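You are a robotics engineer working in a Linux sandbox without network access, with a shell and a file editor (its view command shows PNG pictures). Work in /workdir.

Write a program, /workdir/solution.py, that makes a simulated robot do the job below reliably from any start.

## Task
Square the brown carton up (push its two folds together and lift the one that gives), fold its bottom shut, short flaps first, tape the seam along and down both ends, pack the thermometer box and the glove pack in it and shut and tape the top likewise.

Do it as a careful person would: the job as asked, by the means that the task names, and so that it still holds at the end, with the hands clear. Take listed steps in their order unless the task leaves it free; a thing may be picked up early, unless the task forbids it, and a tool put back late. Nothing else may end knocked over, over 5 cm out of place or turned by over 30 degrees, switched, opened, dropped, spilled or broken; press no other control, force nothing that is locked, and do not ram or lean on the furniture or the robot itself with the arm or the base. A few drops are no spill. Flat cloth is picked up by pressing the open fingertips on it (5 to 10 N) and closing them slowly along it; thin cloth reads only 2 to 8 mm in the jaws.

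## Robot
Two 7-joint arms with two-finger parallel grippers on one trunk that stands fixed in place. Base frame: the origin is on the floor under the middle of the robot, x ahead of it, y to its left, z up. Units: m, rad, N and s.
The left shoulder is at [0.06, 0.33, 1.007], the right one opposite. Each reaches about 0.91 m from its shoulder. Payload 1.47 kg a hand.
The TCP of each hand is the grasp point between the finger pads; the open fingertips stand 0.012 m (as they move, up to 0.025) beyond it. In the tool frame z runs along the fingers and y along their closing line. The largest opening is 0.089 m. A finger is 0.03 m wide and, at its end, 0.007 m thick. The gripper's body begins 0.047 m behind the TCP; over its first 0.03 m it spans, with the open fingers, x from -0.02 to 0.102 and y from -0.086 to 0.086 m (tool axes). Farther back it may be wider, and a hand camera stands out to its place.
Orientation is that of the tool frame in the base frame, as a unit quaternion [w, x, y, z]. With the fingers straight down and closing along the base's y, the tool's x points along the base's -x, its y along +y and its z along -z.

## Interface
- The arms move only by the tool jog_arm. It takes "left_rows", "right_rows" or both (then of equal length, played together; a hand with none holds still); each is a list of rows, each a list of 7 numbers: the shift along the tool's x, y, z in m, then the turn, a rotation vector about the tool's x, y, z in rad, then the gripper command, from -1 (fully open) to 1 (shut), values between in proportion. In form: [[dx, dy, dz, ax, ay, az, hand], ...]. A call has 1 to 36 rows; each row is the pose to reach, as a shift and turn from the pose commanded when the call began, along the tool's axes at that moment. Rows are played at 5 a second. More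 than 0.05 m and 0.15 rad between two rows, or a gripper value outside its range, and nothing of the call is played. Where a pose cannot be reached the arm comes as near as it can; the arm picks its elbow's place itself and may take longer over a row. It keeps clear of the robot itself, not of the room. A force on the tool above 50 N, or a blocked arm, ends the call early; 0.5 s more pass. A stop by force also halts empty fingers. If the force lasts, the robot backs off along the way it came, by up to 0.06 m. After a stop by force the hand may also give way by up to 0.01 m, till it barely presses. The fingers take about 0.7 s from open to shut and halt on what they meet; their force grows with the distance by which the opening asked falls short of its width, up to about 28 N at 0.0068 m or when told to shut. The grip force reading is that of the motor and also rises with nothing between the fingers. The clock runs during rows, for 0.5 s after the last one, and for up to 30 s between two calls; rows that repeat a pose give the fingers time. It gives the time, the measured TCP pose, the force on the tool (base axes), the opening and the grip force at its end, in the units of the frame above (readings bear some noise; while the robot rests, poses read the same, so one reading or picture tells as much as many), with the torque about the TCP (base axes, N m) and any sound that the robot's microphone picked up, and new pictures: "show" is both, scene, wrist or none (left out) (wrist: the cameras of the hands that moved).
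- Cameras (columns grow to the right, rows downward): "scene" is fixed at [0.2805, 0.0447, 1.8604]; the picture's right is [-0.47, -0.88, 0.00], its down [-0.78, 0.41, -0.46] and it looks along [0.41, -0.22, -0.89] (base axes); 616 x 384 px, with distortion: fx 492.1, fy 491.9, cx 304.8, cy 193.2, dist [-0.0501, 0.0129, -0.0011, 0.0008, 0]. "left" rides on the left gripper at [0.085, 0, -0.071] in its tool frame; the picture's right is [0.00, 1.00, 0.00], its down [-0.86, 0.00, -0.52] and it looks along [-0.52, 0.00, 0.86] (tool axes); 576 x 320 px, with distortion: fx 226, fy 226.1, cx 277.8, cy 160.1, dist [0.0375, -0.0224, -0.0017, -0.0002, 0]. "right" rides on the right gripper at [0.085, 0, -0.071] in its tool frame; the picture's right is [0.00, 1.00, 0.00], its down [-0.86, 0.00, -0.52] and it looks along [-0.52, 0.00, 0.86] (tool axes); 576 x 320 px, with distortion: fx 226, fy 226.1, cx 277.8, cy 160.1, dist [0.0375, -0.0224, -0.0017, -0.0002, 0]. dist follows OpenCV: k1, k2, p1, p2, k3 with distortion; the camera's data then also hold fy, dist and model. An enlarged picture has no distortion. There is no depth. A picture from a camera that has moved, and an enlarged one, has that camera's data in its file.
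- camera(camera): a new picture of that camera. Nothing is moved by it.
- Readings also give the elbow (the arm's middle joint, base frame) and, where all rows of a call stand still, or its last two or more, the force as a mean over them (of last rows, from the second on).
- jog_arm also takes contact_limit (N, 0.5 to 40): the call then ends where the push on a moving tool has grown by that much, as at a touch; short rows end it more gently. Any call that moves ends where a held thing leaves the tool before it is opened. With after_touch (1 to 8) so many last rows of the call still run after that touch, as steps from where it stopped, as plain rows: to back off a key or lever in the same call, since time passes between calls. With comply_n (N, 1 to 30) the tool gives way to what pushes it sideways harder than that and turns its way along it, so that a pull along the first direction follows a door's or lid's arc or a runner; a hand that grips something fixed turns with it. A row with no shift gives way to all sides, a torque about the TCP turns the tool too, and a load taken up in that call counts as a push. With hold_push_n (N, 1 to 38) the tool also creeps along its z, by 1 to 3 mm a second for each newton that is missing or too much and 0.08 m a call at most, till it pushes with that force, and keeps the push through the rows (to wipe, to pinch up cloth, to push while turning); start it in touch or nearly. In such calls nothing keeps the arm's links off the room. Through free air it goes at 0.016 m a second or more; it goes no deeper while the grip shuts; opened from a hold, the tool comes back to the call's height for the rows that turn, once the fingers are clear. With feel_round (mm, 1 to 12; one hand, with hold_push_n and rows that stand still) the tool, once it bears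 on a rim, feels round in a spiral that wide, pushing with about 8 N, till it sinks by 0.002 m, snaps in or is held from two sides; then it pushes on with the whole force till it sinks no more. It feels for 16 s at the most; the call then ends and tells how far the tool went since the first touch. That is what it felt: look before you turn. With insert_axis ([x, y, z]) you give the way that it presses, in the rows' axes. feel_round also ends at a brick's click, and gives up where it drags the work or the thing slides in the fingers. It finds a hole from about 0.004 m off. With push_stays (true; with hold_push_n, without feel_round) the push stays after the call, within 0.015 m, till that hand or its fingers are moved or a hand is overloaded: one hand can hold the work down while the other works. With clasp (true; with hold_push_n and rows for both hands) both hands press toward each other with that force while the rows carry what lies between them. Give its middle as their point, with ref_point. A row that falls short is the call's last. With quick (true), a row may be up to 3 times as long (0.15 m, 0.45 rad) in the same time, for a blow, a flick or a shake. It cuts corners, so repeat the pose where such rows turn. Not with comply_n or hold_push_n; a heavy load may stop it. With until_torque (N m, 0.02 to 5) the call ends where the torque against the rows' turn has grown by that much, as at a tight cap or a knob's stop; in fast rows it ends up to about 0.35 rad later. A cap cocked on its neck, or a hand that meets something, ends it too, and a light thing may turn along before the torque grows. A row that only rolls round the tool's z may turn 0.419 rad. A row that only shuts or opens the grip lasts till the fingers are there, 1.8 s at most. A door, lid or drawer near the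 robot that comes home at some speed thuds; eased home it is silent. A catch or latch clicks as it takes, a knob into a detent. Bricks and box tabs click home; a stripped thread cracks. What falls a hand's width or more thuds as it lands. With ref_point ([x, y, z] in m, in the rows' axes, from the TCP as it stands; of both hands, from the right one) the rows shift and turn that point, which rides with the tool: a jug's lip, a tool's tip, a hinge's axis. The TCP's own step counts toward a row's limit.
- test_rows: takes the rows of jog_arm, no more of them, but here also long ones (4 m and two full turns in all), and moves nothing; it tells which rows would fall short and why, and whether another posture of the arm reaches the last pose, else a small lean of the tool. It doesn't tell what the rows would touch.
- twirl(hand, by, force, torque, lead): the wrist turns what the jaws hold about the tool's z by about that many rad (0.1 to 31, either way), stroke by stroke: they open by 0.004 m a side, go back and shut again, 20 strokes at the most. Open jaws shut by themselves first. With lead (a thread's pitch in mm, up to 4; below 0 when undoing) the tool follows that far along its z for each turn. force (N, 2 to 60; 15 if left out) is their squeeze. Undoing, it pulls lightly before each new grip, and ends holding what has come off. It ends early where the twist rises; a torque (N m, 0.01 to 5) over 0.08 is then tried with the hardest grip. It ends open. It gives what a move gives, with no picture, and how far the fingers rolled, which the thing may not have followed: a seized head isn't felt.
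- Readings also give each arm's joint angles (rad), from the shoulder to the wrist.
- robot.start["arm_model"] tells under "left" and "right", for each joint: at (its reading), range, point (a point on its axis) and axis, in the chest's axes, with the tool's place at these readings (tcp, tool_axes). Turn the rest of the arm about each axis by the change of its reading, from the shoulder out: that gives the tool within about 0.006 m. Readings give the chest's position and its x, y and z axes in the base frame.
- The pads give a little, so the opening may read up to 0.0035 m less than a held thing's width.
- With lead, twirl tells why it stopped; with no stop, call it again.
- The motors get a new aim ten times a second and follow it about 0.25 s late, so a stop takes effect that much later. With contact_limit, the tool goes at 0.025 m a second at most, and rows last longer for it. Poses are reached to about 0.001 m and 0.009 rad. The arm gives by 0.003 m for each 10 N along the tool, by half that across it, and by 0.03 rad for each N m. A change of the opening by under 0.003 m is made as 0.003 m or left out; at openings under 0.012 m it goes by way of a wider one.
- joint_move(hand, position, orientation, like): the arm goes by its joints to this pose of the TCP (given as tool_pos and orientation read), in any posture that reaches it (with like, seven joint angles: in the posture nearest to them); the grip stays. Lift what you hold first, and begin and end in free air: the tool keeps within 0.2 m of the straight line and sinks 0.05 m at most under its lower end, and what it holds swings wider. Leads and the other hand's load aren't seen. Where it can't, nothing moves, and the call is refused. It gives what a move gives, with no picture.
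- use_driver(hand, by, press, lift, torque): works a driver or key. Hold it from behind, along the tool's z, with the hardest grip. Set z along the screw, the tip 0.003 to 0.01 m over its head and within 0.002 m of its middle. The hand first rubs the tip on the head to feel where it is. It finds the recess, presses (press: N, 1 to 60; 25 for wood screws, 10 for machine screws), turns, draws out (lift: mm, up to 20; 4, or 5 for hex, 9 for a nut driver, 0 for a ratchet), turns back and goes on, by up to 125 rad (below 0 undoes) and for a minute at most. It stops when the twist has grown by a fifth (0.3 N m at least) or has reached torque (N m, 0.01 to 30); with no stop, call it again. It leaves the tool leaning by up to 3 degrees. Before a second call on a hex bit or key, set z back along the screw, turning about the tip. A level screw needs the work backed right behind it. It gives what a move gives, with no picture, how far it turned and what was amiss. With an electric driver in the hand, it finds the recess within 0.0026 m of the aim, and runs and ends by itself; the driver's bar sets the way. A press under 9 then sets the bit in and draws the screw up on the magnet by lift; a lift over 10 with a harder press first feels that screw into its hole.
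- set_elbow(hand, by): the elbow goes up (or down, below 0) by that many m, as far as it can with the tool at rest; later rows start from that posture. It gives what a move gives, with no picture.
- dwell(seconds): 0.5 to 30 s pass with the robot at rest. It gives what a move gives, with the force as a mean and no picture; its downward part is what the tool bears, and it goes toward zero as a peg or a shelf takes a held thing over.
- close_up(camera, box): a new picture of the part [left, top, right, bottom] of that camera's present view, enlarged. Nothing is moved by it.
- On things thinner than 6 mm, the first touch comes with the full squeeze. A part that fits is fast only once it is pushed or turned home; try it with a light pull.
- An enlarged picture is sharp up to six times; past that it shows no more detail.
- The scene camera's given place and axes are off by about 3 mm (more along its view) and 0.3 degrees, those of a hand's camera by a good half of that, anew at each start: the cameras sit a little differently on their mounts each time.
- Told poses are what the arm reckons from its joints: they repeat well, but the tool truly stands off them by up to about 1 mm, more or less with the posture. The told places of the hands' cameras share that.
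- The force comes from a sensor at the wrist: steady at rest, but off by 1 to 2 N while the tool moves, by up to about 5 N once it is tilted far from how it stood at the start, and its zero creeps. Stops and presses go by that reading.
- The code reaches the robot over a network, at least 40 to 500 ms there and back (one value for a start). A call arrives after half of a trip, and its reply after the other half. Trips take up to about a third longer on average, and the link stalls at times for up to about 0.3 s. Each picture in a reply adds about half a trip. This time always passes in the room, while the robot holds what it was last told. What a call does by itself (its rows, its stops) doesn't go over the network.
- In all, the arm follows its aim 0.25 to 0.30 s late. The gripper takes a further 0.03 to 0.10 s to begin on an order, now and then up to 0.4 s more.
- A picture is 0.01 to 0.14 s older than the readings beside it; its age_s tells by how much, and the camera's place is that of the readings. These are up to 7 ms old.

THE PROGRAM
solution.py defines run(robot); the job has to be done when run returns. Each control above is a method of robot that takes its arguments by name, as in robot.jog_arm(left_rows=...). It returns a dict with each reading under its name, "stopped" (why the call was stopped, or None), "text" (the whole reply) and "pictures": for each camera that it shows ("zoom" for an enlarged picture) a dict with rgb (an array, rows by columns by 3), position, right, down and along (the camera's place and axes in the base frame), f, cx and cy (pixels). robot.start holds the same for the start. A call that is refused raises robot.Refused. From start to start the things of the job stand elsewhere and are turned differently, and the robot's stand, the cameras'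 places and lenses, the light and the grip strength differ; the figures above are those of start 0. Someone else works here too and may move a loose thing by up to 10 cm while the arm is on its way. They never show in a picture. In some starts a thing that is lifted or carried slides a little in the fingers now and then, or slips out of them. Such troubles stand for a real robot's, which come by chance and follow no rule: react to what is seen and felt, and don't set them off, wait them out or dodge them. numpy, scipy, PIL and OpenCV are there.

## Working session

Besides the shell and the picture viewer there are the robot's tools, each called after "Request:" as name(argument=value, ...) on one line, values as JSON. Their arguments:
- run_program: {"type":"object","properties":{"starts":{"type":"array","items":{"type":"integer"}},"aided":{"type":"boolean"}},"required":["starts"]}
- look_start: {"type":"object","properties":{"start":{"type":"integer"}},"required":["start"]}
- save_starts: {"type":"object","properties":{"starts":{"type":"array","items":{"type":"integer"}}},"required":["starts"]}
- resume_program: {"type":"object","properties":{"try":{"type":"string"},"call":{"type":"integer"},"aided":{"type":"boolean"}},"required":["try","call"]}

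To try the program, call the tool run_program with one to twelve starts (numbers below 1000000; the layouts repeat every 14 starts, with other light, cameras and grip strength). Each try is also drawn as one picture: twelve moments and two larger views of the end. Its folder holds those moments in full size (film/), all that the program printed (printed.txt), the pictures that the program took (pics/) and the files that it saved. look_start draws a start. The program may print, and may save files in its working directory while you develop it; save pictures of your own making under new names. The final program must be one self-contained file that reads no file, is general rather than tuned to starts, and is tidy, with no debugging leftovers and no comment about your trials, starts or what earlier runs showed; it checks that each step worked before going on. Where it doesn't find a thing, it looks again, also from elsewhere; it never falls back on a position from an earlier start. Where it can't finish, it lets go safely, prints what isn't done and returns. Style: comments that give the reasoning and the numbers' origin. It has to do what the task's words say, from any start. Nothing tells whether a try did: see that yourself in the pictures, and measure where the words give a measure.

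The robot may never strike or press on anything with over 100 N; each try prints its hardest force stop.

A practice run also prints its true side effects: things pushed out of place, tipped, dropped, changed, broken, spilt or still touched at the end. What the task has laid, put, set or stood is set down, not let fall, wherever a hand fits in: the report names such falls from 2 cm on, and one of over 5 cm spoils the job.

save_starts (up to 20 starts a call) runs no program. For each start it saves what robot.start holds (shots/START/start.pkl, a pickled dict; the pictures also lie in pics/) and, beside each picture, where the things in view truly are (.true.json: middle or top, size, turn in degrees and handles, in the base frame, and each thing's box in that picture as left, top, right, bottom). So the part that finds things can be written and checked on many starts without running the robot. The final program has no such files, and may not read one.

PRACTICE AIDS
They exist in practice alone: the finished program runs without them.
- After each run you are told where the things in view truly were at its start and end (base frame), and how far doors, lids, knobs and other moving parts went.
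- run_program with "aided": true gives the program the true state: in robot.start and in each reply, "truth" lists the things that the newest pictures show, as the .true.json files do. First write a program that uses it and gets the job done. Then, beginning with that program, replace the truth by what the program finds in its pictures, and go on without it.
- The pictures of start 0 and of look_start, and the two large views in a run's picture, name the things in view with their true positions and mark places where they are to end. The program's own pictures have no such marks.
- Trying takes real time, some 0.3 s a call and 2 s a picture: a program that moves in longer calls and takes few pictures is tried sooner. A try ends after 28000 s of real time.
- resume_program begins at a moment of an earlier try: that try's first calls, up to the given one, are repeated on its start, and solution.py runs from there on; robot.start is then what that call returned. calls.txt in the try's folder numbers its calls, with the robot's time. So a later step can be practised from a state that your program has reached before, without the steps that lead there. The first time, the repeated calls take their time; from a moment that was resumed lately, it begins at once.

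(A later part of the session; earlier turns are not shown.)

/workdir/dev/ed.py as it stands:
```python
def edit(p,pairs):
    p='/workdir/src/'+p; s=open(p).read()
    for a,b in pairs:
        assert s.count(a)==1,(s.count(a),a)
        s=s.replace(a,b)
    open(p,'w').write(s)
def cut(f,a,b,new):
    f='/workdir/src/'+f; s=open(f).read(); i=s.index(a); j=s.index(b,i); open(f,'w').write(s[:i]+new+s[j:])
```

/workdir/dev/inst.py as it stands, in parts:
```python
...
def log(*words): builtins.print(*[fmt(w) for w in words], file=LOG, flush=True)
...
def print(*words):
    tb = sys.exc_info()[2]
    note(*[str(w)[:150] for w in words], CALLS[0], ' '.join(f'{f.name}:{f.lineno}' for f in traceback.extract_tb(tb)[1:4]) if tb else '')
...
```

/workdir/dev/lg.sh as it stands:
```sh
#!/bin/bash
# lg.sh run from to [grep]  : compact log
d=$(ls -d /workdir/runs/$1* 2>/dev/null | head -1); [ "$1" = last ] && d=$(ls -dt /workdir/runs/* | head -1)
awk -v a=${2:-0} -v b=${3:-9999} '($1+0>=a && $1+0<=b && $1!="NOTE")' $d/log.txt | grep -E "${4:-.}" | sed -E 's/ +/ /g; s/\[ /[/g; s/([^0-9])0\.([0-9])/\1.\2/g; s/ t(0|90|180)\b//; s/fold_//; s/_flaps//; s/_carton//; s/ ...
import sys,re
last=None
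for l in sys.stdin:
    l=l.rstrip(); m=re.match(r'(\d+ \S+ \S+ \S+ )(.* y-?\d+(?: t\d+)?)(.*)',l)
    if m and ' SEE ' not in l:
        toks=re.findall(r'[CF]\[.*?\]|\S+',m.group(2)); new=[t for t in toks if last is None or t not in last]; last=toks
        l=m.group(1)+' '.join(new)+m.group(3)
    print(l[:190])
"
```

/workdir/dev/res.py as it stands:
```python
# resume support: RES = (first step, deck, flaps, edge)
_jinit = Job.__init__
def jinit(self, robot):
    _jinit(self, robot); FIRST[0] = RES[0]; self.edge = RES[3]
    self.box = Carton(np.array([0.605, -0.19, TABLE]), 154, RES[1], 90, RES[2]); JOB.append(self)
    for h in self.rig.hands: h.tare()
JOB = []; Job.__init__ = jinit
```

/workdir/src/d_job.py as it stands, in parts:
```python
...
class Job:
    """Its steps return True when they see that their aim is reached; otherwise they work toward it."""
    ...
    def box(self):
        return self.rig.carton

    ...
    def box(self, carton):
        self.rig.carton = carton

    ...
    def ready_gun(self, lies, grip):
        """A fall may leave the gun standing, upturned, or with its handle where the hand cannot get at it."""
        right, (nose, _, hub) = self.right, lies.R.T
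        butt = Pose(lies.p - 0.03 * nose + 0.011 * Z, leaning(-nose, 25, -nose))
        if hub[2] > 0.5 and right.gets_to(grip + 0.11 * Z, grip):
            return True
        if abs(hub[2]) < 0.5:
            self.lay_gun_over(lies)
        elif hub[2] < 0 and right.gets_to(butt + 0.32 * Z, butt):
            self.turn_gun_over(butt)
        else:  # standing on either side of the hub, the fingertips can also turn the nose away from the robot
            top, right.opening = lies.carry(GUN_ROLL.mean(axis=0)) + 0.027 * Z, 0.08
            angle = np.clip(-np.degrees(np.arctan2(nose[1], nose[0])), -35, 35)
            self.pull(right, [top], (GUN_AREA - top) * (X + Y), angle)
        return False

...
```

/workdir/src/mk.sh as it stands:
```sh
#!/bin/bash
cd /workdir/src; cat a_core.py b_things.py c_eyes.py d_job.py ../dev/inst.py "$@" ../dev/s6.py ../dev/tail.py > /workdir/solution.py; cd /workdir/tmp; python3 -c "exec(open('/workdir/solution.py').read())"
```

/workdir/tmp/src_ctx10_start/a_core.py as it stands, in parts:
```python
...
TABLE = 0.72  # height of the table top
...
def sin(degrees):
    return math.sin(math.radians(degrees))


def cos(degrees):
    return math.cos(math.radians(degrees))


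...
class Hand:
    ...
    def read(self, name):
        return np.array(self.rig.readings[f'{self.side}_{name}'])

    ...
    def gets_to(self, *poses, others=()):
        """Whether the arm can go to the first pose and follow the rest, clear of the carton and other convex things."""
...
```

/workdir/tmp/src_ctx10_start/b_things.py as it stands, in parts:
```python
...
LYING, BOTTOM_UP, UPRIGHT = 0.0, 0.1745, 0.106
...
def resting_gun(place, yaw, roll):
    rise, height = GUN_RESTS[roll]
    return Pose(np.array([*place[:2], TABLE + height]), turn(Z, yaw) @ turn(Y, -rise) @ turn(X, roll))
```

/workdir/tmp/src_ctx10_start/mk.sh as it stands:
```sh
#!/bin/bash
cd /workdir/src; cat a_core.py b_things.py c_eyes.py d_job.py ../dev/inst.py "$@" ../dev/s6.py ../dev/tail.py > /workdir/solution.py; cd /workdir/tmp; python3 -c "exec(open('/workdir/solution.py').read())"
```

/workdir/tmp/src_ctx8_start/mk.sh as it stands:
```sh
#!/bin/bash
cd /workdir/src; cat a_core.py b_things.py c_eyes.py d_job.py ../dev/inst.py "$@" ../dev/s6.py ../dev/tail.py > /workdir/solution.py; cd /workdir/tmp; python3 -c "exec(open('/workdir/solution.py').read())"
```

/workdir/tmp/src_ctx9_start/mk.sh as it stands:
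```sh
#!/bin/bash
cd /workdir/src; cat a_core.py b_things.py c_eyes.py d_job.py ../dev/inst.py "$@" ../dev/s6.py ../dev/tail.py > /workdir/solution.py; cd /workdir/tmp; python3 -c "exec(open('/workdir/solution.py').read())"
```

```bash
cd /workdir; dev/lg.sh 077_start155 1 68
```

```text
1 find:929 [0,0,-1]78 [0,0,0]0 bT-24 sk88 Th(.849,-.084,.740,2,0) Gl(.735,.070,.739,-7,0)
2 find:931 [0,0,-1]78 [0,0,0]89 bT-24 sk88 Th(.849,-.084,.740,2,0) Gl(.735,.070,.739,-7,0)
3 find:931 [-1,0,0]78 [0,0,0]89 bB90 bT-24 fB90 fT-22 lB90 sk88 Th(.849,-.084,.740,2,0) Gl(.735,.070,.739,-7,0)
4 SEE 1 right carton [.606 -.184] y158.7 sk92 d.11 [-21, 0, -22, 4] | bB90 bT-24 fB90 fT-22 lB90 rB90 sk88 C[.605 -.183 .772] y-22
5 put_in:1378 [0,0,-1]78 [0,0,1]89 bT-24 sk88 Th(.849,-.084,.740,2,0) Gl(.735,.070,.739,-7,0) C[.605 -.183 .772] y-22
6 take:1475 [0,0,-1]89 [0,0,0]89 
7 take:1475 [0,0,0]89 [0,-1,0]89 fB90 fT-22 lB90
8 SEE 2 left pack None
9 take:1475 [0,0,0]89 [0,-1,0]89 
10 SEE 3 left pack None
11 take:1475 [0,0,0]89 [0,0,0]89 bB90 lB90 rB90
12 SEE 4 left pack [.827 -.087 .72 ] y1.6 | [.849 -.084 .74 ] 2.
12 SEE 4 left pack [.725 .063 .72 ] y-2.9 | [.735 .07 .739] -7.
13 pull:1507 [0,0,-1]20 [0,0,0]89 
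14 pull:1507 [0,0,0]20 [0,0,0]89 
15 pull:1508 [0,0,-1]20 [0,0,0]89 
16 pull:1510 [0,1,0]20 [0,0,0]89 
17 pull:1510 [0,0,0]20 [0,0,0]89 
18 pull:1510 [0,1,0]20 [0,0,0]89 
19 pull:1510 [2,0,3]20 [0,0,0]89 
20 pull:1510 [1,0,4]20 [0,0,0]89 
21 pull:1510 [2,0,5]20 [0,0,0]89 Th(.849,-.085,.740,2,0)
22 pull:1510 [3,0,6]20 [0,0,0]89 Th(.850,-.085,.740,2,0)
23 pull:1511 [-1,1,6]20 [0,0,0]89 Th(.815,-.021,.740,-7,0)
24 pull:1512 [0,0,0]20 [0,0,0]89 Th(.813,-.020,.740,-7,0)
25 take:1490 [0,0,0]89 [0,0,0]89 
26 take:1490 [0,0,0]89 [0,0,0]89 bT-24
27 SEE 5 left pack [.796 -.019 .72 ] y-6.8 | [.813 -.02 .74 ] -7.
27 SEE 5 left pack [.728 .069 .72 ] y-7.3 | [.735 .07 .739] -7.
28 pull:1507 [0,0,0]20 [0,0,0]89 
29 pull:1507 [0,0,0]20 [0,0,0]89 bB90 rB90
30 pull:1508 [0,0,0]20 [0,0,0]89 
31 pull:1510 [0,0,0]20 [0,0,0]89 
32 pull:1510 [1,0,0]20 [0,0,0]89 
33 pull:1510 [0,0,2]20 [0,-1,0]89 
34 pull:1510 [2,0,4]20 [0,0,0]89 
35 pull:1510 [2,0,5]20 [0,0,0]89 
36 pull:1510 [3,0,6]20 [0,0,0]89 
37 pull:1511 [-1,0,5]20 [0,-1,0]89 Th(.795,-.021,.740,-7,0)
38 pull:1512 [0,0,0]20 [0,0,0]89 Th(.794,-.020,.740,-7,0) F[.629 -.115 .772]
39 take:1490 [0,0,0]88 [0,-1,0]89 
40 take:1490 [0,0,0]88 [0,0,0]89 bT-24 C[.605 -.183 .772]
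41 SEE 6 left pack [.78 -.048 .72 ] y-7.1 | [.794 -.02 .74 ] -7.
41 SEE 6 left pack [.725 .069 .72 ] y-7.3 | [.735 .07 .739] -7.
42 take:1486 [0,0,0]78 [0,0,0]89 
43 take:1486 [0,0,0]78 [0,0,0]89 bB90 rB90
44 SEE 7 left pack [.794 -.018 .72 ] y-6.9 | [.794 -.02 .74 ] -7.
44 SEE 7 left pack None
45 take:1486 [1,0,-1]78 [0,0,0]89 F[.629 -.115 .772]
46 SEE 8 left pack [.794 -.018 .72 ] y-6.8 | [.794 -.02 .74 ] -7.
46 SEE 8 left pack [.731 .072 .72 ] y-7.5 | [.735 .07 .739] -7.
47 take:1481 [0,0,0]78 [0,0,0]89 
48 take:1482 [0,0,0]78 [0,0,0]89 C[.605 -.183 .772]
49 take:1482 [1,0,4]55 [0,0,0]89 Th(.795,-.019,.740,-7,0)
50 put_in:1388 [0,0,-2]55 [0,-1,0]89 Th(.794,-.018,.799,-7,0) F[.629 -.115 .772]
51 SEE 9 left held_pack -.001
52 find:931 [0,0,-2]55 [0,0,0]89 bT-24
53 SEE 10 right carton [.605 -.184] y158.7 sk92 d.11 [-22, 0, -23, 2] | bB90 bT-24 fB90 fT-22 lB90 rB90 sk88 F[.629 -.115 .772] y-22
54 put_in:1391 [0,0,-2]55 [0,-1,0]89 
55 put_in:1395 [0,0,-2]55 [0,-1,0]89 bT-24 Th(.610,-.186,.935,-21,0) C[.605 -.183 .772]
56 SEE 11 left held_pack -.001
57 put_in:1401 [0,-1,-2]55 [0,0,0]89 Th(.610,-.187,.769,-21,0) Gun(.789,-.554,.749,31,0)
58 put_in:1401 [0,0,-1]55 [0,0,0]89 
59 put_in:1402 [-1,0,3]55 [0,0,0]89 Th(.611,-.186,.761,-21,0)
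60 put_in:1403 [0,0,0]62 [0,-1,0]89 bT-30 fT-27 Th(.609,-.186,.747,-22,0) C[.604 -.182 .772]
61 put_in:1404 [0,0,0]62 [0,0,0]89 bT-24 fT-22
62 put_in:1405 [0,0,0]20 [0,0,0]89 
63 put_in:1406 [0,0,0]20 [0,0,0]89 
64 find:929 [0,0,0]20 [0,0,0]89 
65 find:931 [0,0,0]20 [0,0,0]89 bB90 fB90 fT-22 lB90 rB90
66 SEE 12 right carton [.604 -.185] y158.5 sk92 d.11 [-22, 0, -21, 4] | bB90 bT-24 fB90 fT-22 lB90 rB90 sk88 C[.604 -.182 .772] y-22
67 find:931 [0,0,0]20 [0,-1,0]89 
68 SEE 13 right carton [.604 -.185] y158.5 sk92 d.11 [-22, 1, -20, 5] | bB90 bT-24 fB90 fT-22 lB90 rB90 sk88 C[.604 -.182 .772] y-22
```

View /workdir/runs/077_start155/film.png

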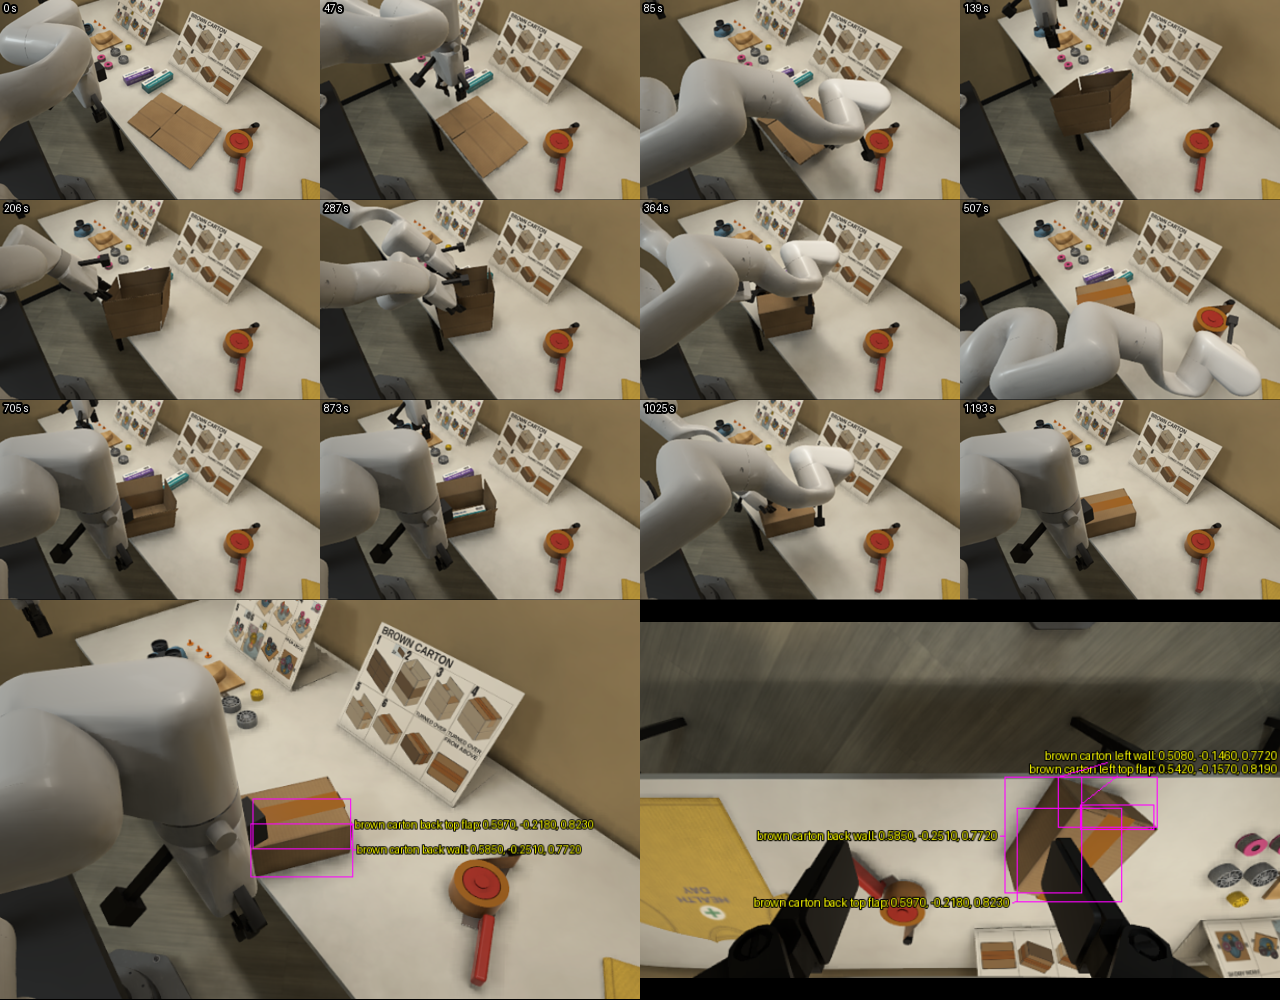

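```bash
cd /workdir; grep -H " pack \[" runs/0[67]*/log.txt | python3 -c "
import sys,re,numpy as np
n=0;bad=0
for l in sys.stdin:
    m=re.search(r'runs/(\S+)/log.txt:(\d+) SEE (\d+) (\S+) pack \[(.*?)\] y(\S+) \| \[(.*?)\] (\S+)',l)
    if not m: continue
    p=np.array(m.group(5).split(),float); t=np.array(m.group(7).split(),float); yaw=np.radians(float(m.group(8)))
    d=(p-t)[:2]; al=d@[np.cos(yaw),np.sin(yaw)]; ac=d@[-np.sin(yaw),np.cos(yaw)]; n+=1
    if abs(ac)>0.007 or abs(al)>0.02: bad+=1; print(m.group(1),m.group(2),m.group(3),m.group(4),t[:2],'%.3f %.3f'%(al,ac), m.group(6), m.group(8))
print(n,bad)
"
```

```text
069_start201 65 6 left [0.849 0.004] -0.026 -0.001 -4.9 -4.
070_start145 297 29 left [0.664 0.148] -0.004 -0.008 -24.2 -27.
076_start155 266 27 left [ 0.849 -0.084] -0.022 -0.002 1.5 2.
076_start155 280 28 left [ 0.785 -0.085] -0.008 0.007 -6.0 2.
077_start155 12 4 left [ 0.849 -0.084] -0.022 -0.002 1.6 2.
077_start155 12 4 left [0.735 0.07 ] -0.009 -0.008 -2.9 -7.
077_start155 41 6 left [ 0.794 -0.02 ] -0.010 -0.029 -7.1 -7.
119 7
```

```bash
cd /workdir/src; cat > ../tmp/x.py <<'EOF'
RES=(6, UPRIGHT, (47,88,47,88), 0.51)
_j2 = Job.__init__
def j2(self, robot):
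    _j2(self, robot); self.box = self.box._replace(centre=np.array([0.596,-0.18,TABLE]), yaw=160)
    self.gun_place = resting_gun((0.693,-0.552), 11, 0)
Job.__init__ = j2
EOF
./mk.sh ../dev/res.py ../tmp/x.py; ../dev/lg.sh 070_start137 140 166; cat ../runs/072_start137/printed.txt | head; ../dev/lg.sh 072_start137 1 6
```

```text
140 right_flap:1151 [0,0,9]40 [0,-1,1]0 bB86 fB88 lB90 rB90 sk89 Th(.630,.018,.740,-16,0) Gl(.759,.149,.739,-15,0) Gun(.727,-.607,.749,-5,0) C[.597 -.187 .841] y155
141 right_flap:1151 [1,-1,10]40 [0,0,0]0 bB89 fB90
142 right_flap:1151 [2,-1,12]41 [0,0,0]0 
143 right_flap:1151 [3,-1,14]41 [0,0,0]0 
144 right_flap:1154 [3,-1,14]41 [0,0,0]0 bB90
145 take:1414 [2,-1,14]41 [0,0,0]89 
146 take:1414 [2,-1,14]41 [0,0,0]89 C[.597 -.188 .841]
147 SEE 11 right gun [.63 -.619 .749] y-5.4 | [[.632 -.615 .749]] -5.
148 take:1425 [3,-1,14]41 [0,0,0]60 
149 take:1425 [2,-1,14]41 [0,0,0]60 
150 SEE 12 right gun [.633 -.614 .749] y-5.3 | [[.632 -.615 .749]] -5.
151 take:1420 [2,-1,13]41 [0,1,0]60 bB90 fB90 lB90 rB90 sk89 Th(.630,.018,.740,-16,0) Gl(.759,.149,.739,-15,0) Gun(.727,-.607,.749,-5,0)
152 take:1421 [2,-1,13]41 [0,0,0]60 bB90 fB90 lB90 rB90 sk89 Th(.630,.018,.740,-16,0) Gl(.759,.149,.739,-15,0) Gun(.727,-.607,.749,-5,0)
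153 take:1421 [2,-1,13]41 [0,1,2]22 bB90 fB90 lB90 rB90 sk89 Th(.630,.018,.740,-16,0) Gl(.759,.149,.739,-15,0) Gun(.728,-.605,.749,-6,0)
154 fetch_gun:1161 [3,-1,14]41 [0,0,-4]22 bB90 fB90 lB90 rB90 sk89 Th(.630,.018,.740,-16,0) Gl(.759,.149,.739,-15,0) Gun(.727,-.605,.898,-6,1)
155 tape:1217 [1,0,6]40 [0,0,0]0 bB86 fB87 lB90 rB90 sk88 Th(.630,.018,.740,-16,0) Gl(.759,.149,.739,-15,0) Gun(.712,-.311,.747,15,176) STOP  12 (right hand): the held thing lef
156 tape:1217 [4,-1,18]42 [0,0,0]0 bB90 fB90 lB90 rB90 sk88 Th(.630,.018,.740,-16,0) Gl(.759,.149,.739,-15,0) Gun(.712,-.311,.747,15,176)
157 release:1457 [-1,1,5]40 [0,0,0]0 bB77 fB78 lB89 rB89 sk88 Th(.630,.018,.740,-16,0) Gl(.759,.149,.739,-15,0) Gun(.712,-.311,.747,15,176)
158 let_go:1466 [-1,0,1]40 [0,0,0]0 bB52 fB52 lB88 rB88 sk88 Th(.630,.018,.740,-16,0) Gl(.759,.149,.739,-15,0) Gun(.712,-.311,.747,15,176) STOP  3 (left hand): the held thing left
159 let_go:1466 [-1,0,0]40 [0,0,0]0 bB52 fB52 lB88 rB88 sk88 Th(.630,.018,.740,-16,0) Gl(.759,.149,.739,-15,0) Gun(.712,-.311,.747,15,176)
160 let_go:1466 [-1,1,0]40 [0,0,0]0 bB52 fB52 lB88 rB88 sk88 Th(.630,.018,.740,-16,0) Gl(.759,.149,.739,-15,0) Gun(.712,-.311,.747,15,176)
161 let_go:1466 [-1,1,0]40 [0,0,0]0 bB52 fB52 lB88 rB88 sk88 Th(.630,.018,.740,-16,0) Gl(.759,.149,.739,-15,0)
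162 find:902 [-1,1,0]40 [0,0,0]89 bB52 fB52 lB88 rB88 sk88 Th(.630,.018,.740,-16,0) Gl(.759,.149,.739,-15,0)
163 find:902 [-1,1,0]40 [0,0,0]89 bB52 fB52 lB88 rB88 sk88 Th(.630,.018,.740,-16,0) Gl(.759,.149,.739,-15,0)
164 SEE 13 right carton [.588 -.186] y154.6 sk87 d.17 [51, 82, 54, 88] | bB52 fB52 lB88 rB88 sk88 C[.591 -.182 .841] y155
164 TAPE -.090 .000 .88
164 TAPE -.060 .000 .83
164 TAPE -.030 .000 .24
164 TAPE .000 .000 .12
164 TAPE .030 .000 .18
164 TAPE .060 .000 .85
164 TAPE .090 .000 .91
165 right_flap:1137 [-1,1,0]40 [0,0,0]0 bB52 fB52 lB88 rB88 sk88 C[.591 -.182 .841]
166 right_flap:1137 [-1,1,0]40 [0,0,0]0 Gun(.712,-.311,.747,15,176)
STEPS 
1 take:1452 [0,0,0]40 [0,0,0]89 bB52 fB52 lB88 rB88 sk88 Th(.630,.018,.740,-16,0) Gl(.759,.149,.739,-15,0) C[.591 -.182 .841] y155
2 take:1452 [0,0,0]40 [0,0,0]89 Gun(.712,-.311,.747,15,176)
3 SEE 1 right gun [.612 -.321 .741] y14.9 | [[.617 -.318 .741]] 15.
4 pull:1472 [0,-1,0]40 [0,0,0]80 
5 pull:1472 [0,-1,0]40 [0,0,0]80 fB52 rB88
6 pull:1473 [0,0,0]40 [0,0,0]80 
```

Request:
resume_program(try="070_start144", call=424, aided=true)

```text
start 144: the program ran to its end; ended at 1254 s after 49 calls; force stops 0; side effects: none; picture: runs/078_start144/film.png
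truly, at the start (base frame, m): thermometer box middle [0.649, 0.009, 0.74], turned 4.0 degrees; brown carton inside top [0.642, -0.149, 0.793], turned -87.0 degrees; glove pack middle [0.721, 0.098, 0.739], turned 6.0 degrees; brown carton back bottom flap middle [0.607, -0.291, 0.731], turned to 0.0 degrees (shut 90.0, open 0.0); brown carton back wall middle [0.694, -0.286, 0.731], turned to 178.0 degrees (shut 90.0, open 0.0); brown carton front bottom flap middle [0.601, -0.151, 0.722], turned to 0.0 degrees (shut 90.0, open 0.0); brown carton left bottom flap middle [0.603, -0.116, 0.728], turned to 0.0 degrees (shut 90.0, open 0.0); brown carton left wall middle [0.685, -0.112, 0.728], turned to 2.0 degrees (shut 90.0, open 0.0); brown carton back top flap middle [0.78, -0.282, 0.731], turned to 0.0 degrees (shut 90.0, open 0.0); brown carton front top flap middle [0.773, -0.143, 0.722], turned to 0.0 degrees (shut 90.0, open 0.0); brown carton left top flap middle [0.768, -0.108, 0.728], turned to 0.0 degrees (shut 90.0, open 0.0); red tape gun middle [0.781, -0.517, 0.749], turned 11.0 degrees
truly, at the end (base frame, m): brown carton middle [0.618, -0.112, 0.772], turned -20.0 degrees; brown carton back top flap middle [0.586, -0.215, 0.823], turned to 90.0 degrees (shut 90.0, open 0.0); brown carton left top flap middle [0.53, -0.154, 0.819], turned to 89.8 degrees (shut 90.0, open 0.0); brown carton back wall middle [0.574, -0.248, 0.772], turned to 92.6 degrees (shut 90.0, open 0.0); brown carton left wall middle [0.496, -0.143, 0.772], turned to 87.4 degrees (shut 90.0, open 0.0); brown carton front top flap middle [0.605, -0.145, 0.823], turned to 90.2 degrees (shut 90.0, open 0.0)
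truly, parts that move: brown carton back bottom flap turns from 90 (shut) to 0 (open) degrees: 0 at the start, 0 to 90 on the way, 90 at the end; brown carton back wall turns from 90 (shut) to 0 (open) degrees: 178 at the start, 92.6 to 178 on the way, 92.6 at the end; brown carton front bottom flap turns from 90 (shut) to 0 (open) degrees: 0 at the start, 0 to 0 on the way, 0 at the end; brown carton left bottom flap turns from 90 (shut) to 0 (open) degrees: 0 at the start, 0 to 0 on the way, 0 at the end; brown carton left wall turns from 90 (shut) to 0 (open) degrees: 2 at the start, 2 to 87.4 on the way, 87.4 at the end; brown carton back top flap turns from 90 (shut) to 0 (open) degrees: 0 at the start, 0 to 90 on the way, 90 at the end; brown carton front top flap turns from 90 (shut) to 0 (open) degrees: 0 at the start, 0 to 90.2 on the way, 90.2 at the end; brown carton left top flap turns from 90 (shut) to 0 (open) degrees: 0 at the start, 0 to 89.8 on the way, 89.8 at the end
STEPS 48
```

```bash
cd /workdir; dev/lg.sh 078_start144 1 68 | cut -c1-150 | grep -E "Gun|SEE|thud|STOP"; cd src; cat > ../tmp/x.py <<'EOF'
RES=(6, BOTTOM_UP, (52,88,52,88), 0.49)
_j2 = Job.__init__
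def j2(self, robot):
    _j2(self, robot); self.box = self.box._replace(centre=np.array([0.59,-0.184,TABLE]), yaw=155)
    self.gun_place = resting_gun((0.633,-0.614), -5, 0)
Job.__init__ = j2
EOF
./mk.sh ../dev/res.py ../tmp/x.py
```

```text
2 SEE 1 right gun [.73 -.304 .741] y51.2 | None None
4 pull:1507 [0,0,0]89 [-1,0,0]80 bB90 fT90 lT90 Gun(.805,-.240,.747,51,176)
8 pull:1510 [0,0,0]89 [1,-1,3]80 Gun(.804,-.240,.747,51,176)
9 pull:1510 [0,0,0]89 [2,-1,4]81 Gun(.804,-.239,.748,51,176)
10 pull:1510 [0,0,0]89 [2,-1,5]81 Gun(.804,-.239,.748,51,175)
12 pull:1510 [0,0,0]89 [2,-2,7]81 Gun(.804,-.239,.748,51,176)
13 pull:1511 [0,0,0]89 [0,-1,7]81 Gun(.769,-.436,.748,63,174)
14 pull:1511 [0,0,0]89 [0,-1,6]81 Gun(.719,-.588,.748,48,174)
15 pull:1512 [0,0,0]89 [0,0,0]80 fT90 Gun(.719,-.590,.747,47,176)
18 SEE 2 right gun [.638 -.649 .741] y46.1 | [[.642 -.646 .741]] 47.
22 shift_gun:1235 [0,0,0]89 [0,0,0]22 Gun(.719,-.590,.747,46,176)
23 shift_gun:1238 [0,0,0]89 [0,0,-4]22 Gun(.669,-.641,.940,48,109) F[.618 -.112 .772]
24 set_down:1518 [0,0,0]89 [0,0,-4]22 Gun(.835,-.562,.924,0,68)
25 set_down:1518 [0,0,0]89 [-1,0,-4]22 rT90 sk87 Gun(.833,-.563,.874,0,68)
26 set_down:1518 [0,0,0]89 [0,0,4]22 bT90 Gun(.782,-.568,.862,-3,62) C[.596 -.18 .772]
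27 set_down:1518 [0,0,0]89 [1,1,2]22 Gun(.759,-.568,.840,-2,43)
28 set_down:1518 [0,0,0]89 [0,1,0]22 fT90 lT90 Gun(.738,-.565,.812,-1,27)
29 set_down:1518 [0,0,0]89 [0,0,0]22 Gun(.723,-.566,.778,-1,12)
30 set_down:1519 [0,0,0]89 [0,0,0]22 Gun(.717,-.565,.754,0,2)
31 set_down:1520 [0,0,0]89 [-1,0,-2]22 Gun(.716,-.565,.749,0,0) STOP  5 (right hand): the force on the to
36 SEE 3 right gun [.621 -.582 .749] y-.8 | [[.622 -.581 .749]] 0.
39 SEE 4 right gun [.624 -.581 .749] y-.6 | [[.622 -.581 .749]] 0.
43 fetch_gun:1190 [0,0,0]89 [0,0,-4]22 Gun(.715,-.565,.897,-1,2)
44 set_down:1518 [0,0,0]89 [0,0,-4]22 lT90 Gun(.779,-.519,.897,11,3)
45 set_down:1519 [0,0,0]89 [-1,0,-4]22 Gun(.780,-.518,.772,11,3)
46 set_down:1520 [0,0,0]89 [-1,0,-3]22 Gun(.780,-.518,.749,11,0) STOP  11 (right hand): the force on the t
```

Request:
resume_program(try="070_start137", call=161, aided=true)

```text
start 137: the program ran to its end; ended at 483 s after 25 calls; force stops 0; side effects: none; picture: runs/079_start137/film.png
truly, at the start (base frame, m): thermometer box middle [0.63, 0.018, 0.74], turned -16.0 degrees; brown carton inside top [0.644, -0.174, 0.793], turned -86.0 degrees; glove pack middle [0.759, 0.149, 0.739], turned -15.0 degrees; brown carton back bottom flap middle [0.612, -0.316, 0.731], turned to 0.0 degrees (shut 90.0, open 0.0); brown carton front bottom flap middle [0.602, -0.177, 0.722], turned to 0.0 degrees (shut 90.0, open 0.0); brown carton left bottom flap middle [0.603, -0.142, 0.728], turned to 0.0 degrees (shut 90.0, open 0.0); brown carton right bottom flap middle [0.619, -0.351, 0.724], turned to -0.0 degrees (shut 90.0, open 0.0)
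truly, at the end (base frame, m): brown carton middle [0.623, -0.118, 0.841], turned 155.0 degrees; thermometer box middle [0.63, 0.018, 0.74], turned -16.0 degrees; brown carton inside top [0.593, -0.183, 0.886], turned 155.0 degrees; glove pack middle [0.759, 0.149, 0.739], turned -15.0 degrees; brown carton back bottom flap middle [0.571, -0.221, 0.914], turned to 52.3 degrees (shut 90.0, open 0.0); brown carton back wall middle [0.559, -0.247, 0.841], turned to 91.8 degrees (shut 90.0, open 0.0); brown carton right bottom flap middle [0.526, -0.154, 0.889], turned to 88.2 degrees (shut 90.0, open 0.0); brown carton right wall middle [0.494, -0.138, 0.841], turned to 88.2 degrees (shut 90.0, open 0.0); brown carton front bottom flap middle [0.611, -0.144, 0.914], turned to 52.4 degrees (shut 90.0, open 0.0); brown carton left bottom flap middle [0.656, -0.212, 0.889], turned to 88.2 degrees (shut 90.0, open 0.0); brown carton back top flap middle [0.559, -0.247, 0.755], turned to 0.5 degrees (shut 90.0, open 0.0); brown carton right top flap middle [0.494, -0.138, 0.759], turned to -0.0 degrees (shut 90.0, open 0.0); brown carton left wall middle [0.688, -0.228, 0.841], turned to 88.2 degrees (shut 90.0, open 0.0)
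truly, parts that move: brown carton back bottom flap turns from 90 (shut) to 0 (open) degrees: 0 at the start, 0 to 52.3 on the way, 52.3 at the end; brown carton front bottom flap turns from 90 (shut) to 0 (open) degrees: 0 at the start, 0 to 52.4 on the way, 52.4 at the end; brown carton left bottom flap turns from 90 (shut) to 0 (open) degrees: 0 at the start, 0 to 88.2 on the way, 88.2 at the end; brown carton right bottom flap turns from 90 (shut) to 0 (open) degrees: -0 at the start, -0 to 88.2 on the way, 88.2 at the end; brown carton back wall turns from 90 (shut) to 0 (open) degrees: 91.8 at the start, 91.8 to 91.8 on the way, 91.8 at the end; brown carton right wall turns from 90 (shut) to 0 (open) degrees: 88.2 at the start, 88.2 to 88.2 on the way, 88.2 at the end; brown carton back top flap turns from 90 (shut) to 0 (open) degrees: 0.5 at the start, 0.5 to 0.5 on the way, 0.5 at the end; brown carton right top flap turns from 90 (shut) to 0 (open) degrees: -0 at the start, -0 to -0 on the way, -0 at the end
While trying to put the tape gun back: the right hand has no free way 4 f:1630 stow_gun:1316 fetch_gun:1186
While trying to put the tape gun back: the right hand has no free way 9 f:1630 stow_gun:1316 fetch_gun:1186
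While trying to put the tape gun back: the right hand has no free way 14 f:1630 stow_gun:1316 fetch_gun:1186
While trying to put the tape gun back: the right hand has no free way 19 f:1630 stow_gun:1316 fetch_gun:1186
While trying to put the tape gun back: the right hand has no free way 24 f:1630 stow_gun:1316 fetch_gun:1186
Not done: put the tape gun back 25 
STEPS
```

```bash
cd /workdir; dev/lg.sh 079_start137 1 30 | cut -c1-170; cat tmp/cov.py; cat tmp/cov2.py
```

```text
1 take:1475 [0,0,0]40 [0,0,0]89 bB52 fB52 lB88 rB88 sk88 Th(.630,.018,.740,-16,0) Gl(.759,.149,.739,-15,0) C[.591 -.182 .841] y155
2 take:1475 [0,0,1]40 [0,0,0]89 Gun(.712,-.311,.747,15,176)
3 SEE 1 right gun [.612 -.321 .741] y14.9 | [[.617 -.318 .741]] 15.
4 shift_gun:1233 [0,0,1]40 [0,0,0]62 
5 let_go:1541 [0,0,0]40 [0,0,0]62 fB52 rB88
6 take:1475 [0,0,0]40 [0,0,0]89 
7 take:1475 [0,0,0]40 [0,0,0]89 Gun(.712,-.311,.747,15,176)
8 SEE 2 right gun [.612 -.32 .741] y14.8 | [[.617 -.318 .741]] 15.
9 shift_gun:1233 [0,-1,0]40 [0,0,0]62 
10 let_go:1541 [0,0,0]40 [0,0,0]62 fB52 rB88
11 take:1475 [0,0,0]40 [0,0,0]89 
12 take:1475 [0,-1,0]40 [0,0,0]89 Gun(.712,-.311,.747,15,176)
13 SEE 3 right gun [.612 -.32 .741] y14.7 | [[.617 -.318 .741]] 15.
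14 shift_gun:1233 [0,-1,0]40 [0,0,0]62 
15 let_go:1541 [1,-1,0]40 [0,0,0]62 fB52 rB88
16 take:1475 [1,-1,0]40 [0,0,0]89 
17 take:1475 [0,0,0]40 [0,0,0]89 Gun(.712,-.311,.747,15,176)
18 SEE 4 right gun [.611 -.321 .741] y15.0 | [[.617 -.318 .741]] 15.
19 shift_gun:1233 [0,0,0]40 [0,0,0]62 
20 let_go:1541 [0,-1,0]40 [0,0,0]62 fB52 rB88
21 take:1475 [0,-1,0]40 [0,0,0]89 
22 take:1475 [0,0,0]40 [0,0,0]89 Gun(.712,-.311,.747,15,176)
23 SEE 5 right gun [.612 -.321 .741] y14.9 | [[.617 -.318 .741]] 15.
24 shift_gun:1233 [0,0,0]40 [0,0,0]62 
25 let_go:1541 [0,-1,0]40 [0,0,1]62 fB52 rB88
import sys,pickle,time
for f in ('a_core','b_things','c_eyes','d_job'): exec(open(f'/workdir/src/{f}.py').read())
from multiprocessing import Pool
class R:
    class Refused(Exception): pass
    start=pickle.load(open('/workdir/shots/4/start.pkl','rb'))
class Done(Exception): pass
def mk(box):
    j=Job(R); j.box=box; j.edge=box.centre[0]-.095
    for h in j.rig.hands:
        def go(*poses,h=h):
            q=h.chain.posture(poses); j.poses=poses
            # can it get there from home?
            j.rig.readings[h.side+'_joint angles']=h.chain.posture([h.home])
            for vias in h.detours(q):
                stops=[h.joints,*vias,q]; way=[a+s*(b-a) for a,b in zip(stops,stops[1:]) for s in np.linspace(.08,.92,12)]
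                if all(j.rig.free(h.points(h.chain.forward(x)[0])) for x in way): raise Done
            raise NoWay('noway')
        h.go=go
    return j
def pack(a):
    x,y,yaw,cx,other=a
    j=mk(Carton(np.array([cx,-.187,TABLE]),156,UPRIGHT,90,(-24,0,-24,0))); P=PACKS[0]
    lies=Pose(np.array([x,y,TABLE]),turn(Z,yaw)); O=other and Pose(np.array([*other[:2],TABLE]),turn(Z,other[2]))
    own=lies.carry(corners(*P.spans))
    if gap(own,j.box._replace(flaps=UNFOLDED).parts().reshape(-1,3))<.005 or (O and gap(own,O.carry(corners(*PACKS[1].spans)))<.003): return ' #'
    class V:
        def pack(s,p): return O
    j.eyes.latest=V(); j.left.opening=.078
    grip=put((0,0,tip(P.width)),leaning(-lies.R[:,0],26,lies.R[:,0]),lies.p+.03*Z)
    try:
        j.ready_pack(P,lies,grip)
        try: j.left.go(grip+.11*Z,grip)
        except Done: return ' .'
    except Done: return " o" if O and np.linalg.norm(j.poses[1].p[1]-O.p[1])<.03 else "%2d"%round(100*np.linalg.norm(j.poses[2].p-j.poses[1].p))
    except NoWay as e: return ' '+{'no':'W','th':'N','a ':'R'}[str(e)[:2]]
def gun(a):
    x,y,yaw,roll,deck=a
    j=mk(Carton(np.array([.605,-.187,TABLE]),155,deck,90,(45,88,45,88))); lies=resting_gun(np.array([x,y,0])-.1*heading(yaw),yaw,roll)
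    if min(gap(lies.carry(p),j.box.parts().reshape(-1,3)) for p in (GUN_HANDLE,GUN_ROLL,GUN_TAPE))<.001: return ' #'
    j.right.opening=.06; grip=lies.holding(GUN_GRIP)
    try:
        j.ready_gun(lies,grip)
        try: j.right.go(grip+.11*Z,grip)
        except Done: return ' .'
    except Done: return ' p' if len(j.poses)==3 and abs(j.poses[2].p[2]-j.poses[1].p[2])<.01 else ' t'
    except NoWay as e: return ' '+{'no':'W','th':'N','a ':'R'}[str(e)[:2]]
def grid(f,xs,ys,*variants):
    with Pool() as p: r=p.map(f,[(x,y,*v) for x in xs for v in variants for y in ys],1)
    print(variants,ys[0],ys[-1]); n=len(ys)
    for i,x in enumerate(xs): print('%.2f'%x,' |'.join(''.join(r[(i*len(variants)+k)*n:][:n]) for k in range(len(variants))),flush=True)
if __name__=='__main__':
    t=time.time()
    if sys.argv[1]=='p': grid(pack,np.arange(.89,.55,-.04),np.arange(.21,-.13,-.03),(3,.605,None),(-20,.635,None),(3,.605,(.735,.07,-7)))
    if sys.argv[1]=='g':
        for roll in (0,180): grid(gun,np.arange(.97,.55,-.06),np.arange(-.15,-.8,-.1),*[(yaw,roll,BOTTOM_UP) for yaw in (0,60,-60,120,-120,180)])
    print(time.time()-t)
exec(open('/workdir/tmp/cov.py').read().split("if __name__")[0])
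import json
for i in range(14):
    T={}
    for cam in ('scene','left','right'):
        d=json.load(open(f'/workdir/shots/{i}/pics/000_{cam}.true.json')); T.update({t['name']:t for t in (d if isinstance(d,list) else d.get('things',d))})
    a,b=T['thermometer box'],T['glove pack']; t=time.time()
    print(i,a['centre'][:2],a['yaw'],b['centre'][:2],[pack((*a['centre'][:2],a['yaw'],cx,(*b['centre'][:2],b['yaw']))) for cx in (.595,.605,.635)],'%.1f'%(time.time()-t),flush=True)
```

```bash
cd /workdir/src; python3 - <<'EOF'
exec(open('/workdir/dev/ed.py').read())
edit('d_job.py',[
("right.gets_to(butt + 0.32 * Z, butt):","right.gets_to(butt + 0.11 * Z, butt, butt + 0.32 * Z):"),
])
EOF
nproc; cd ../tmp; (OMP_NUM_THREADS=1 timeout 3000 python3 cov.py g > cov_g.txt 2>&1 &) ; cd ../src; ./mk.sh ../dev/res.py ../tmp/x.py
```

```text
2
```

Request:
resume_program(try="070_start137", call=161, aided=true)

```text
start 137: the program ran to its end; ended at 788 s after 148 calls; force stops 0; side effects: none; picture: runs/080_start137/film.png
truly, at the start (base frame, m): thermometer box middle [0.63, 0.018, 0.74], turned -16.0 degrees; brown carton inside top [0.644, -0.174, 0.793], turned -86.0 degrees; glove pack middle [0.759, 0.149, 0.739], turned -15.0 degrees; brown carton back bottom flap middle [0.612, -0.316, 0.731], turned to 0.0 degrees (shut 90.0, open 0.0); brown carton front bottom flap middle [0.602, -0.177, 0.722], turned to 0.0 degrees (shut 90.0, open 0.0); brown carton left bottom flap middle [0.603, -0.142, 0.728], turned to 0.0 degrees (shut 90.0, open 0.0); brown carton right bottom flap middle [0.619, -0.351, 0.724], turned to -0.0 degrees (shut 90.0, open 0.0)
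truly, at the end (base frame, m): brown carton middle [0.623, -0.118, 0.841], turned 155.0 degrees; thermometer box middle [0.63, 0.018, 0.74], turned -16.0 degrees; brown carton inside top [0.593, -0.183, 0.886], turned 155.0 degrees; glove pack middle [0.759, 0.149, 0.739], turned -15.0 degrees; brown carton back bottom flap middle [0.571, -0.221, 0.914], turned to 52.3 degrees (shut 90.0, open 0.0); brown carton back wall middle [0.559, -0.247, 0.841], turned to 91.8 degrees (shut 90.0, open 0.0); brown carton right bottom flap middle [0.526, -0.154, 0.889], turned to 88.2 degrees (shut 90.0, open 0.0); brown carton right wall middle [0.494, -0.138, 0.841], turned to 88.2 degrees (shut 90.0, open 0.0); brown carton front bottom flap middle [0.611, -0.144, 0.914], turned to 52.4 degrees (shut 90.0, open 0.0); brown carton left bottom flap middle [0.656, -0.212, 0.889], turned to 88.2 degrees (shut 90.0, open 0.0); brown carton back top flap middle [0.559, -0.247, 0.755], turned to 0.5 degrees (shut 90.0, open 0.0); brown carton right top flap middle [0.494, -0.138, 0.759], turned to -0.0 degrees (shut 90.0, open 0.0); brown carton left wall middle [0.688, -0.228, 0.841], turned to 88.2 degrees (shut 90.0, open 0.0)
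truly, parts that move: brown carton back bottom flap turns from 90 (shut) to 0 (open) degrees: 0 at the start, 0 to 52.3 on the way, 52.3 at the end; brown carton front bottom flap turns from 90 (shut) to 0 (open) degrees: 0 at the start, 0 to 52.4 on the way, 52.4 at the end; brown carton left bottom flap turns from 90 (shut) to 0 (open) degrees: 0 at the start, 0 to 88.2 on the way, 88.2 at the end; brown carton right bottom flap turns from 90 (shut) to 0 (open) degrees: -0 at the start, -0 to 88.2 on the way, 88.2 at the end; brown carton back wall turns from 90 (shut) to 0 (open) degrees: 91.8 at the start, 91.8 to 91.8 on the way, 91.8 at the end; brown carton right wall turns from 90 (shut) to 0 (open) degrees: 88.2 at the start, 88.2 to 88.2 on the way, 88.2 at the end; brown carton back top flap turns from 90 (shut) to 0 (open) degrees: 0.5 at the start, 0.5 to 0.5 on the way, 0.5 at the end; brown carton right top flap turns from 90 (shut) to 0 (open) degrees: -0 at the start, -0 to -0 on the way, -0 at the end
While trying to put the tape gun back: the tape gun has slipped out of the right hand 25 f:1630 stow_gun:1316 fetch_gun:1186
While trying to put the tape gun back: the tape gun is not to be seen 44 f:1630 stow_gun:1316 fetch_gun:1186
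STEPS 147t
```

```bash
cd /workdir; dev/lg.sh 080_start137 1 150 | cut -c1-150 | grep -E "Gun|SEE|thud|STOP"
```

```text
2 take:1475 [0,-1,1]40 [0,0,0]89 Gun(.712,-.311,.747,15,176)
3 SEE 1 right gun [.612 -.321 .741] y14.8 | [[.617 -.318 .741]] 15.
14 pull:1511 [0,-1,0]40 [0,-1,6]80 Gun(.702,-.498,.747,59,176)
15 pull:1511 [0,0,0]40 [1,0,5]80 Gun(.699,-.544,.747,62,176)
19 SEE 2 right gun [.635 -.625 .741] y61.1 | [[.64 -.618 .741]] 62.
23 shift_gun:1235 [0,-1,0]40 [0,0,0]22 Gun(.700,-.544,.747,61,176)
24 shift_gun:1238 [0,0,0]40 [0,0,-4]22 Gun(.668,-.599,.942,62,115) F[.623 -.118 .841]
25 set_down:1518 [0,-1,0]40 [0,0,0]0 Gun(.851,-.674,.749,130,0) thud STOP  4 (right hand): the held thing left
28 take:1475 [0,-1,0]40 [0,0,0]89 Gun(.851,-.674,.749,130,0)
29 SEE 3 right gun [.92 -.737 .749] y130.5 | [[.924 -.734 .749]] 130.
40 pull:1511 [0,0,0]40 [-3,1,7]80 bB52 lB88 sk88 Gun(.741,-.615,.749,96,0) C[.591 -.182 .841]
41 pull:1512 [0,-1,0]40 [0,0,0]80 Gun(.738,-.613,.749,96,0)
44 SEE 4 scene gun None
45 take:1475 [0,0,0]40 [0,0,0]89 Gun(.738,-.613,.749,96,0)
46 SEE 5 right gun [.762 -.706 .749] y96.3 | [[.765 -.704 .749]] 96.
56 pull:1511 [0,-1,0]40 [0,2,6]80 Gun(.722,-.615,.749,81,0)
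60 SEE 6 right gun [.72 -.709 .749] y81.2 | [[.724 -.71 .749]] 81.
70 pull:1511 [0,-1,0]40 [-1,2,6]80 Gun(.714,-.614,.749,73,0)
74 SEE 7 right gun [.7 -.71 .749] y73.4 | [[.703 -.708 .749]] 73.
84 pull:1511 [0,0,0]40 [0,1,6]80 Gun(.708,-.609,.749,66,0)
88 SEE 8 right gun [.683 -.704 .749] y66.4 | [[.685 -.701 .749]] 66.
99 pull:1511 [0,0,0]40 [0,2,7]80 Gun(.704,-.607,.749,63,0)
103 SEE 9 right gun [.674 -.701 .749] y63.4 | [[.677 -.698 .749]] 63.
115 pull:1511 [0,0,0]40 [0,1,7]80 Gun(.702,-.606,.749,61,0)
119 SEE 10 right gun [.669 -.699 .749] y61.4 | [[.672 -.696 .749]] 61.
131 pull:1511 [0,0,0]40 [0,2,7]80 Gun(.700,-.605,.749,57,0)
132 pull:1512 [0,0,0]40 [0,0,0]80 Gun(.699,-.605,.749,57,0)
135 SEE 11 right gun [.661 -.696 .749] y57.7 | [[.663 -.693 .749]] 57.
138 SEE 12 right gun [.662 -.691 .749] y57.4 | [[.663 -.693 .749]] 57.
141 take:1482 [0,-1,0]40 [-1,0,0]22 Gun(.698,-.604,.749,57,0)
142 fetch_gun:1190 [0,0,0]40 [0,0,-4]22 bB52 lB88 Gun(.698,-.604,.898,57,1)
143 set_down:1518 [0,0,0]40 [0,0,-4]22 Gun(.728,-.605,.898,-5,2)
144 set_down:1519 [0,0,0]40 [0,0,-4]22 Gun(.728,-.604,.772,-5,2)
145 set_down:1520 [0,0,0]40 [1,0,-3]22 Gun(.728,-.605,.750,-5,1) STOP  11 (right hand): the force on the t
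146 set_down:1521 [0,0,0]40 [0,0,0]47 Gun(.729,-.606,.749,-5,0)
```

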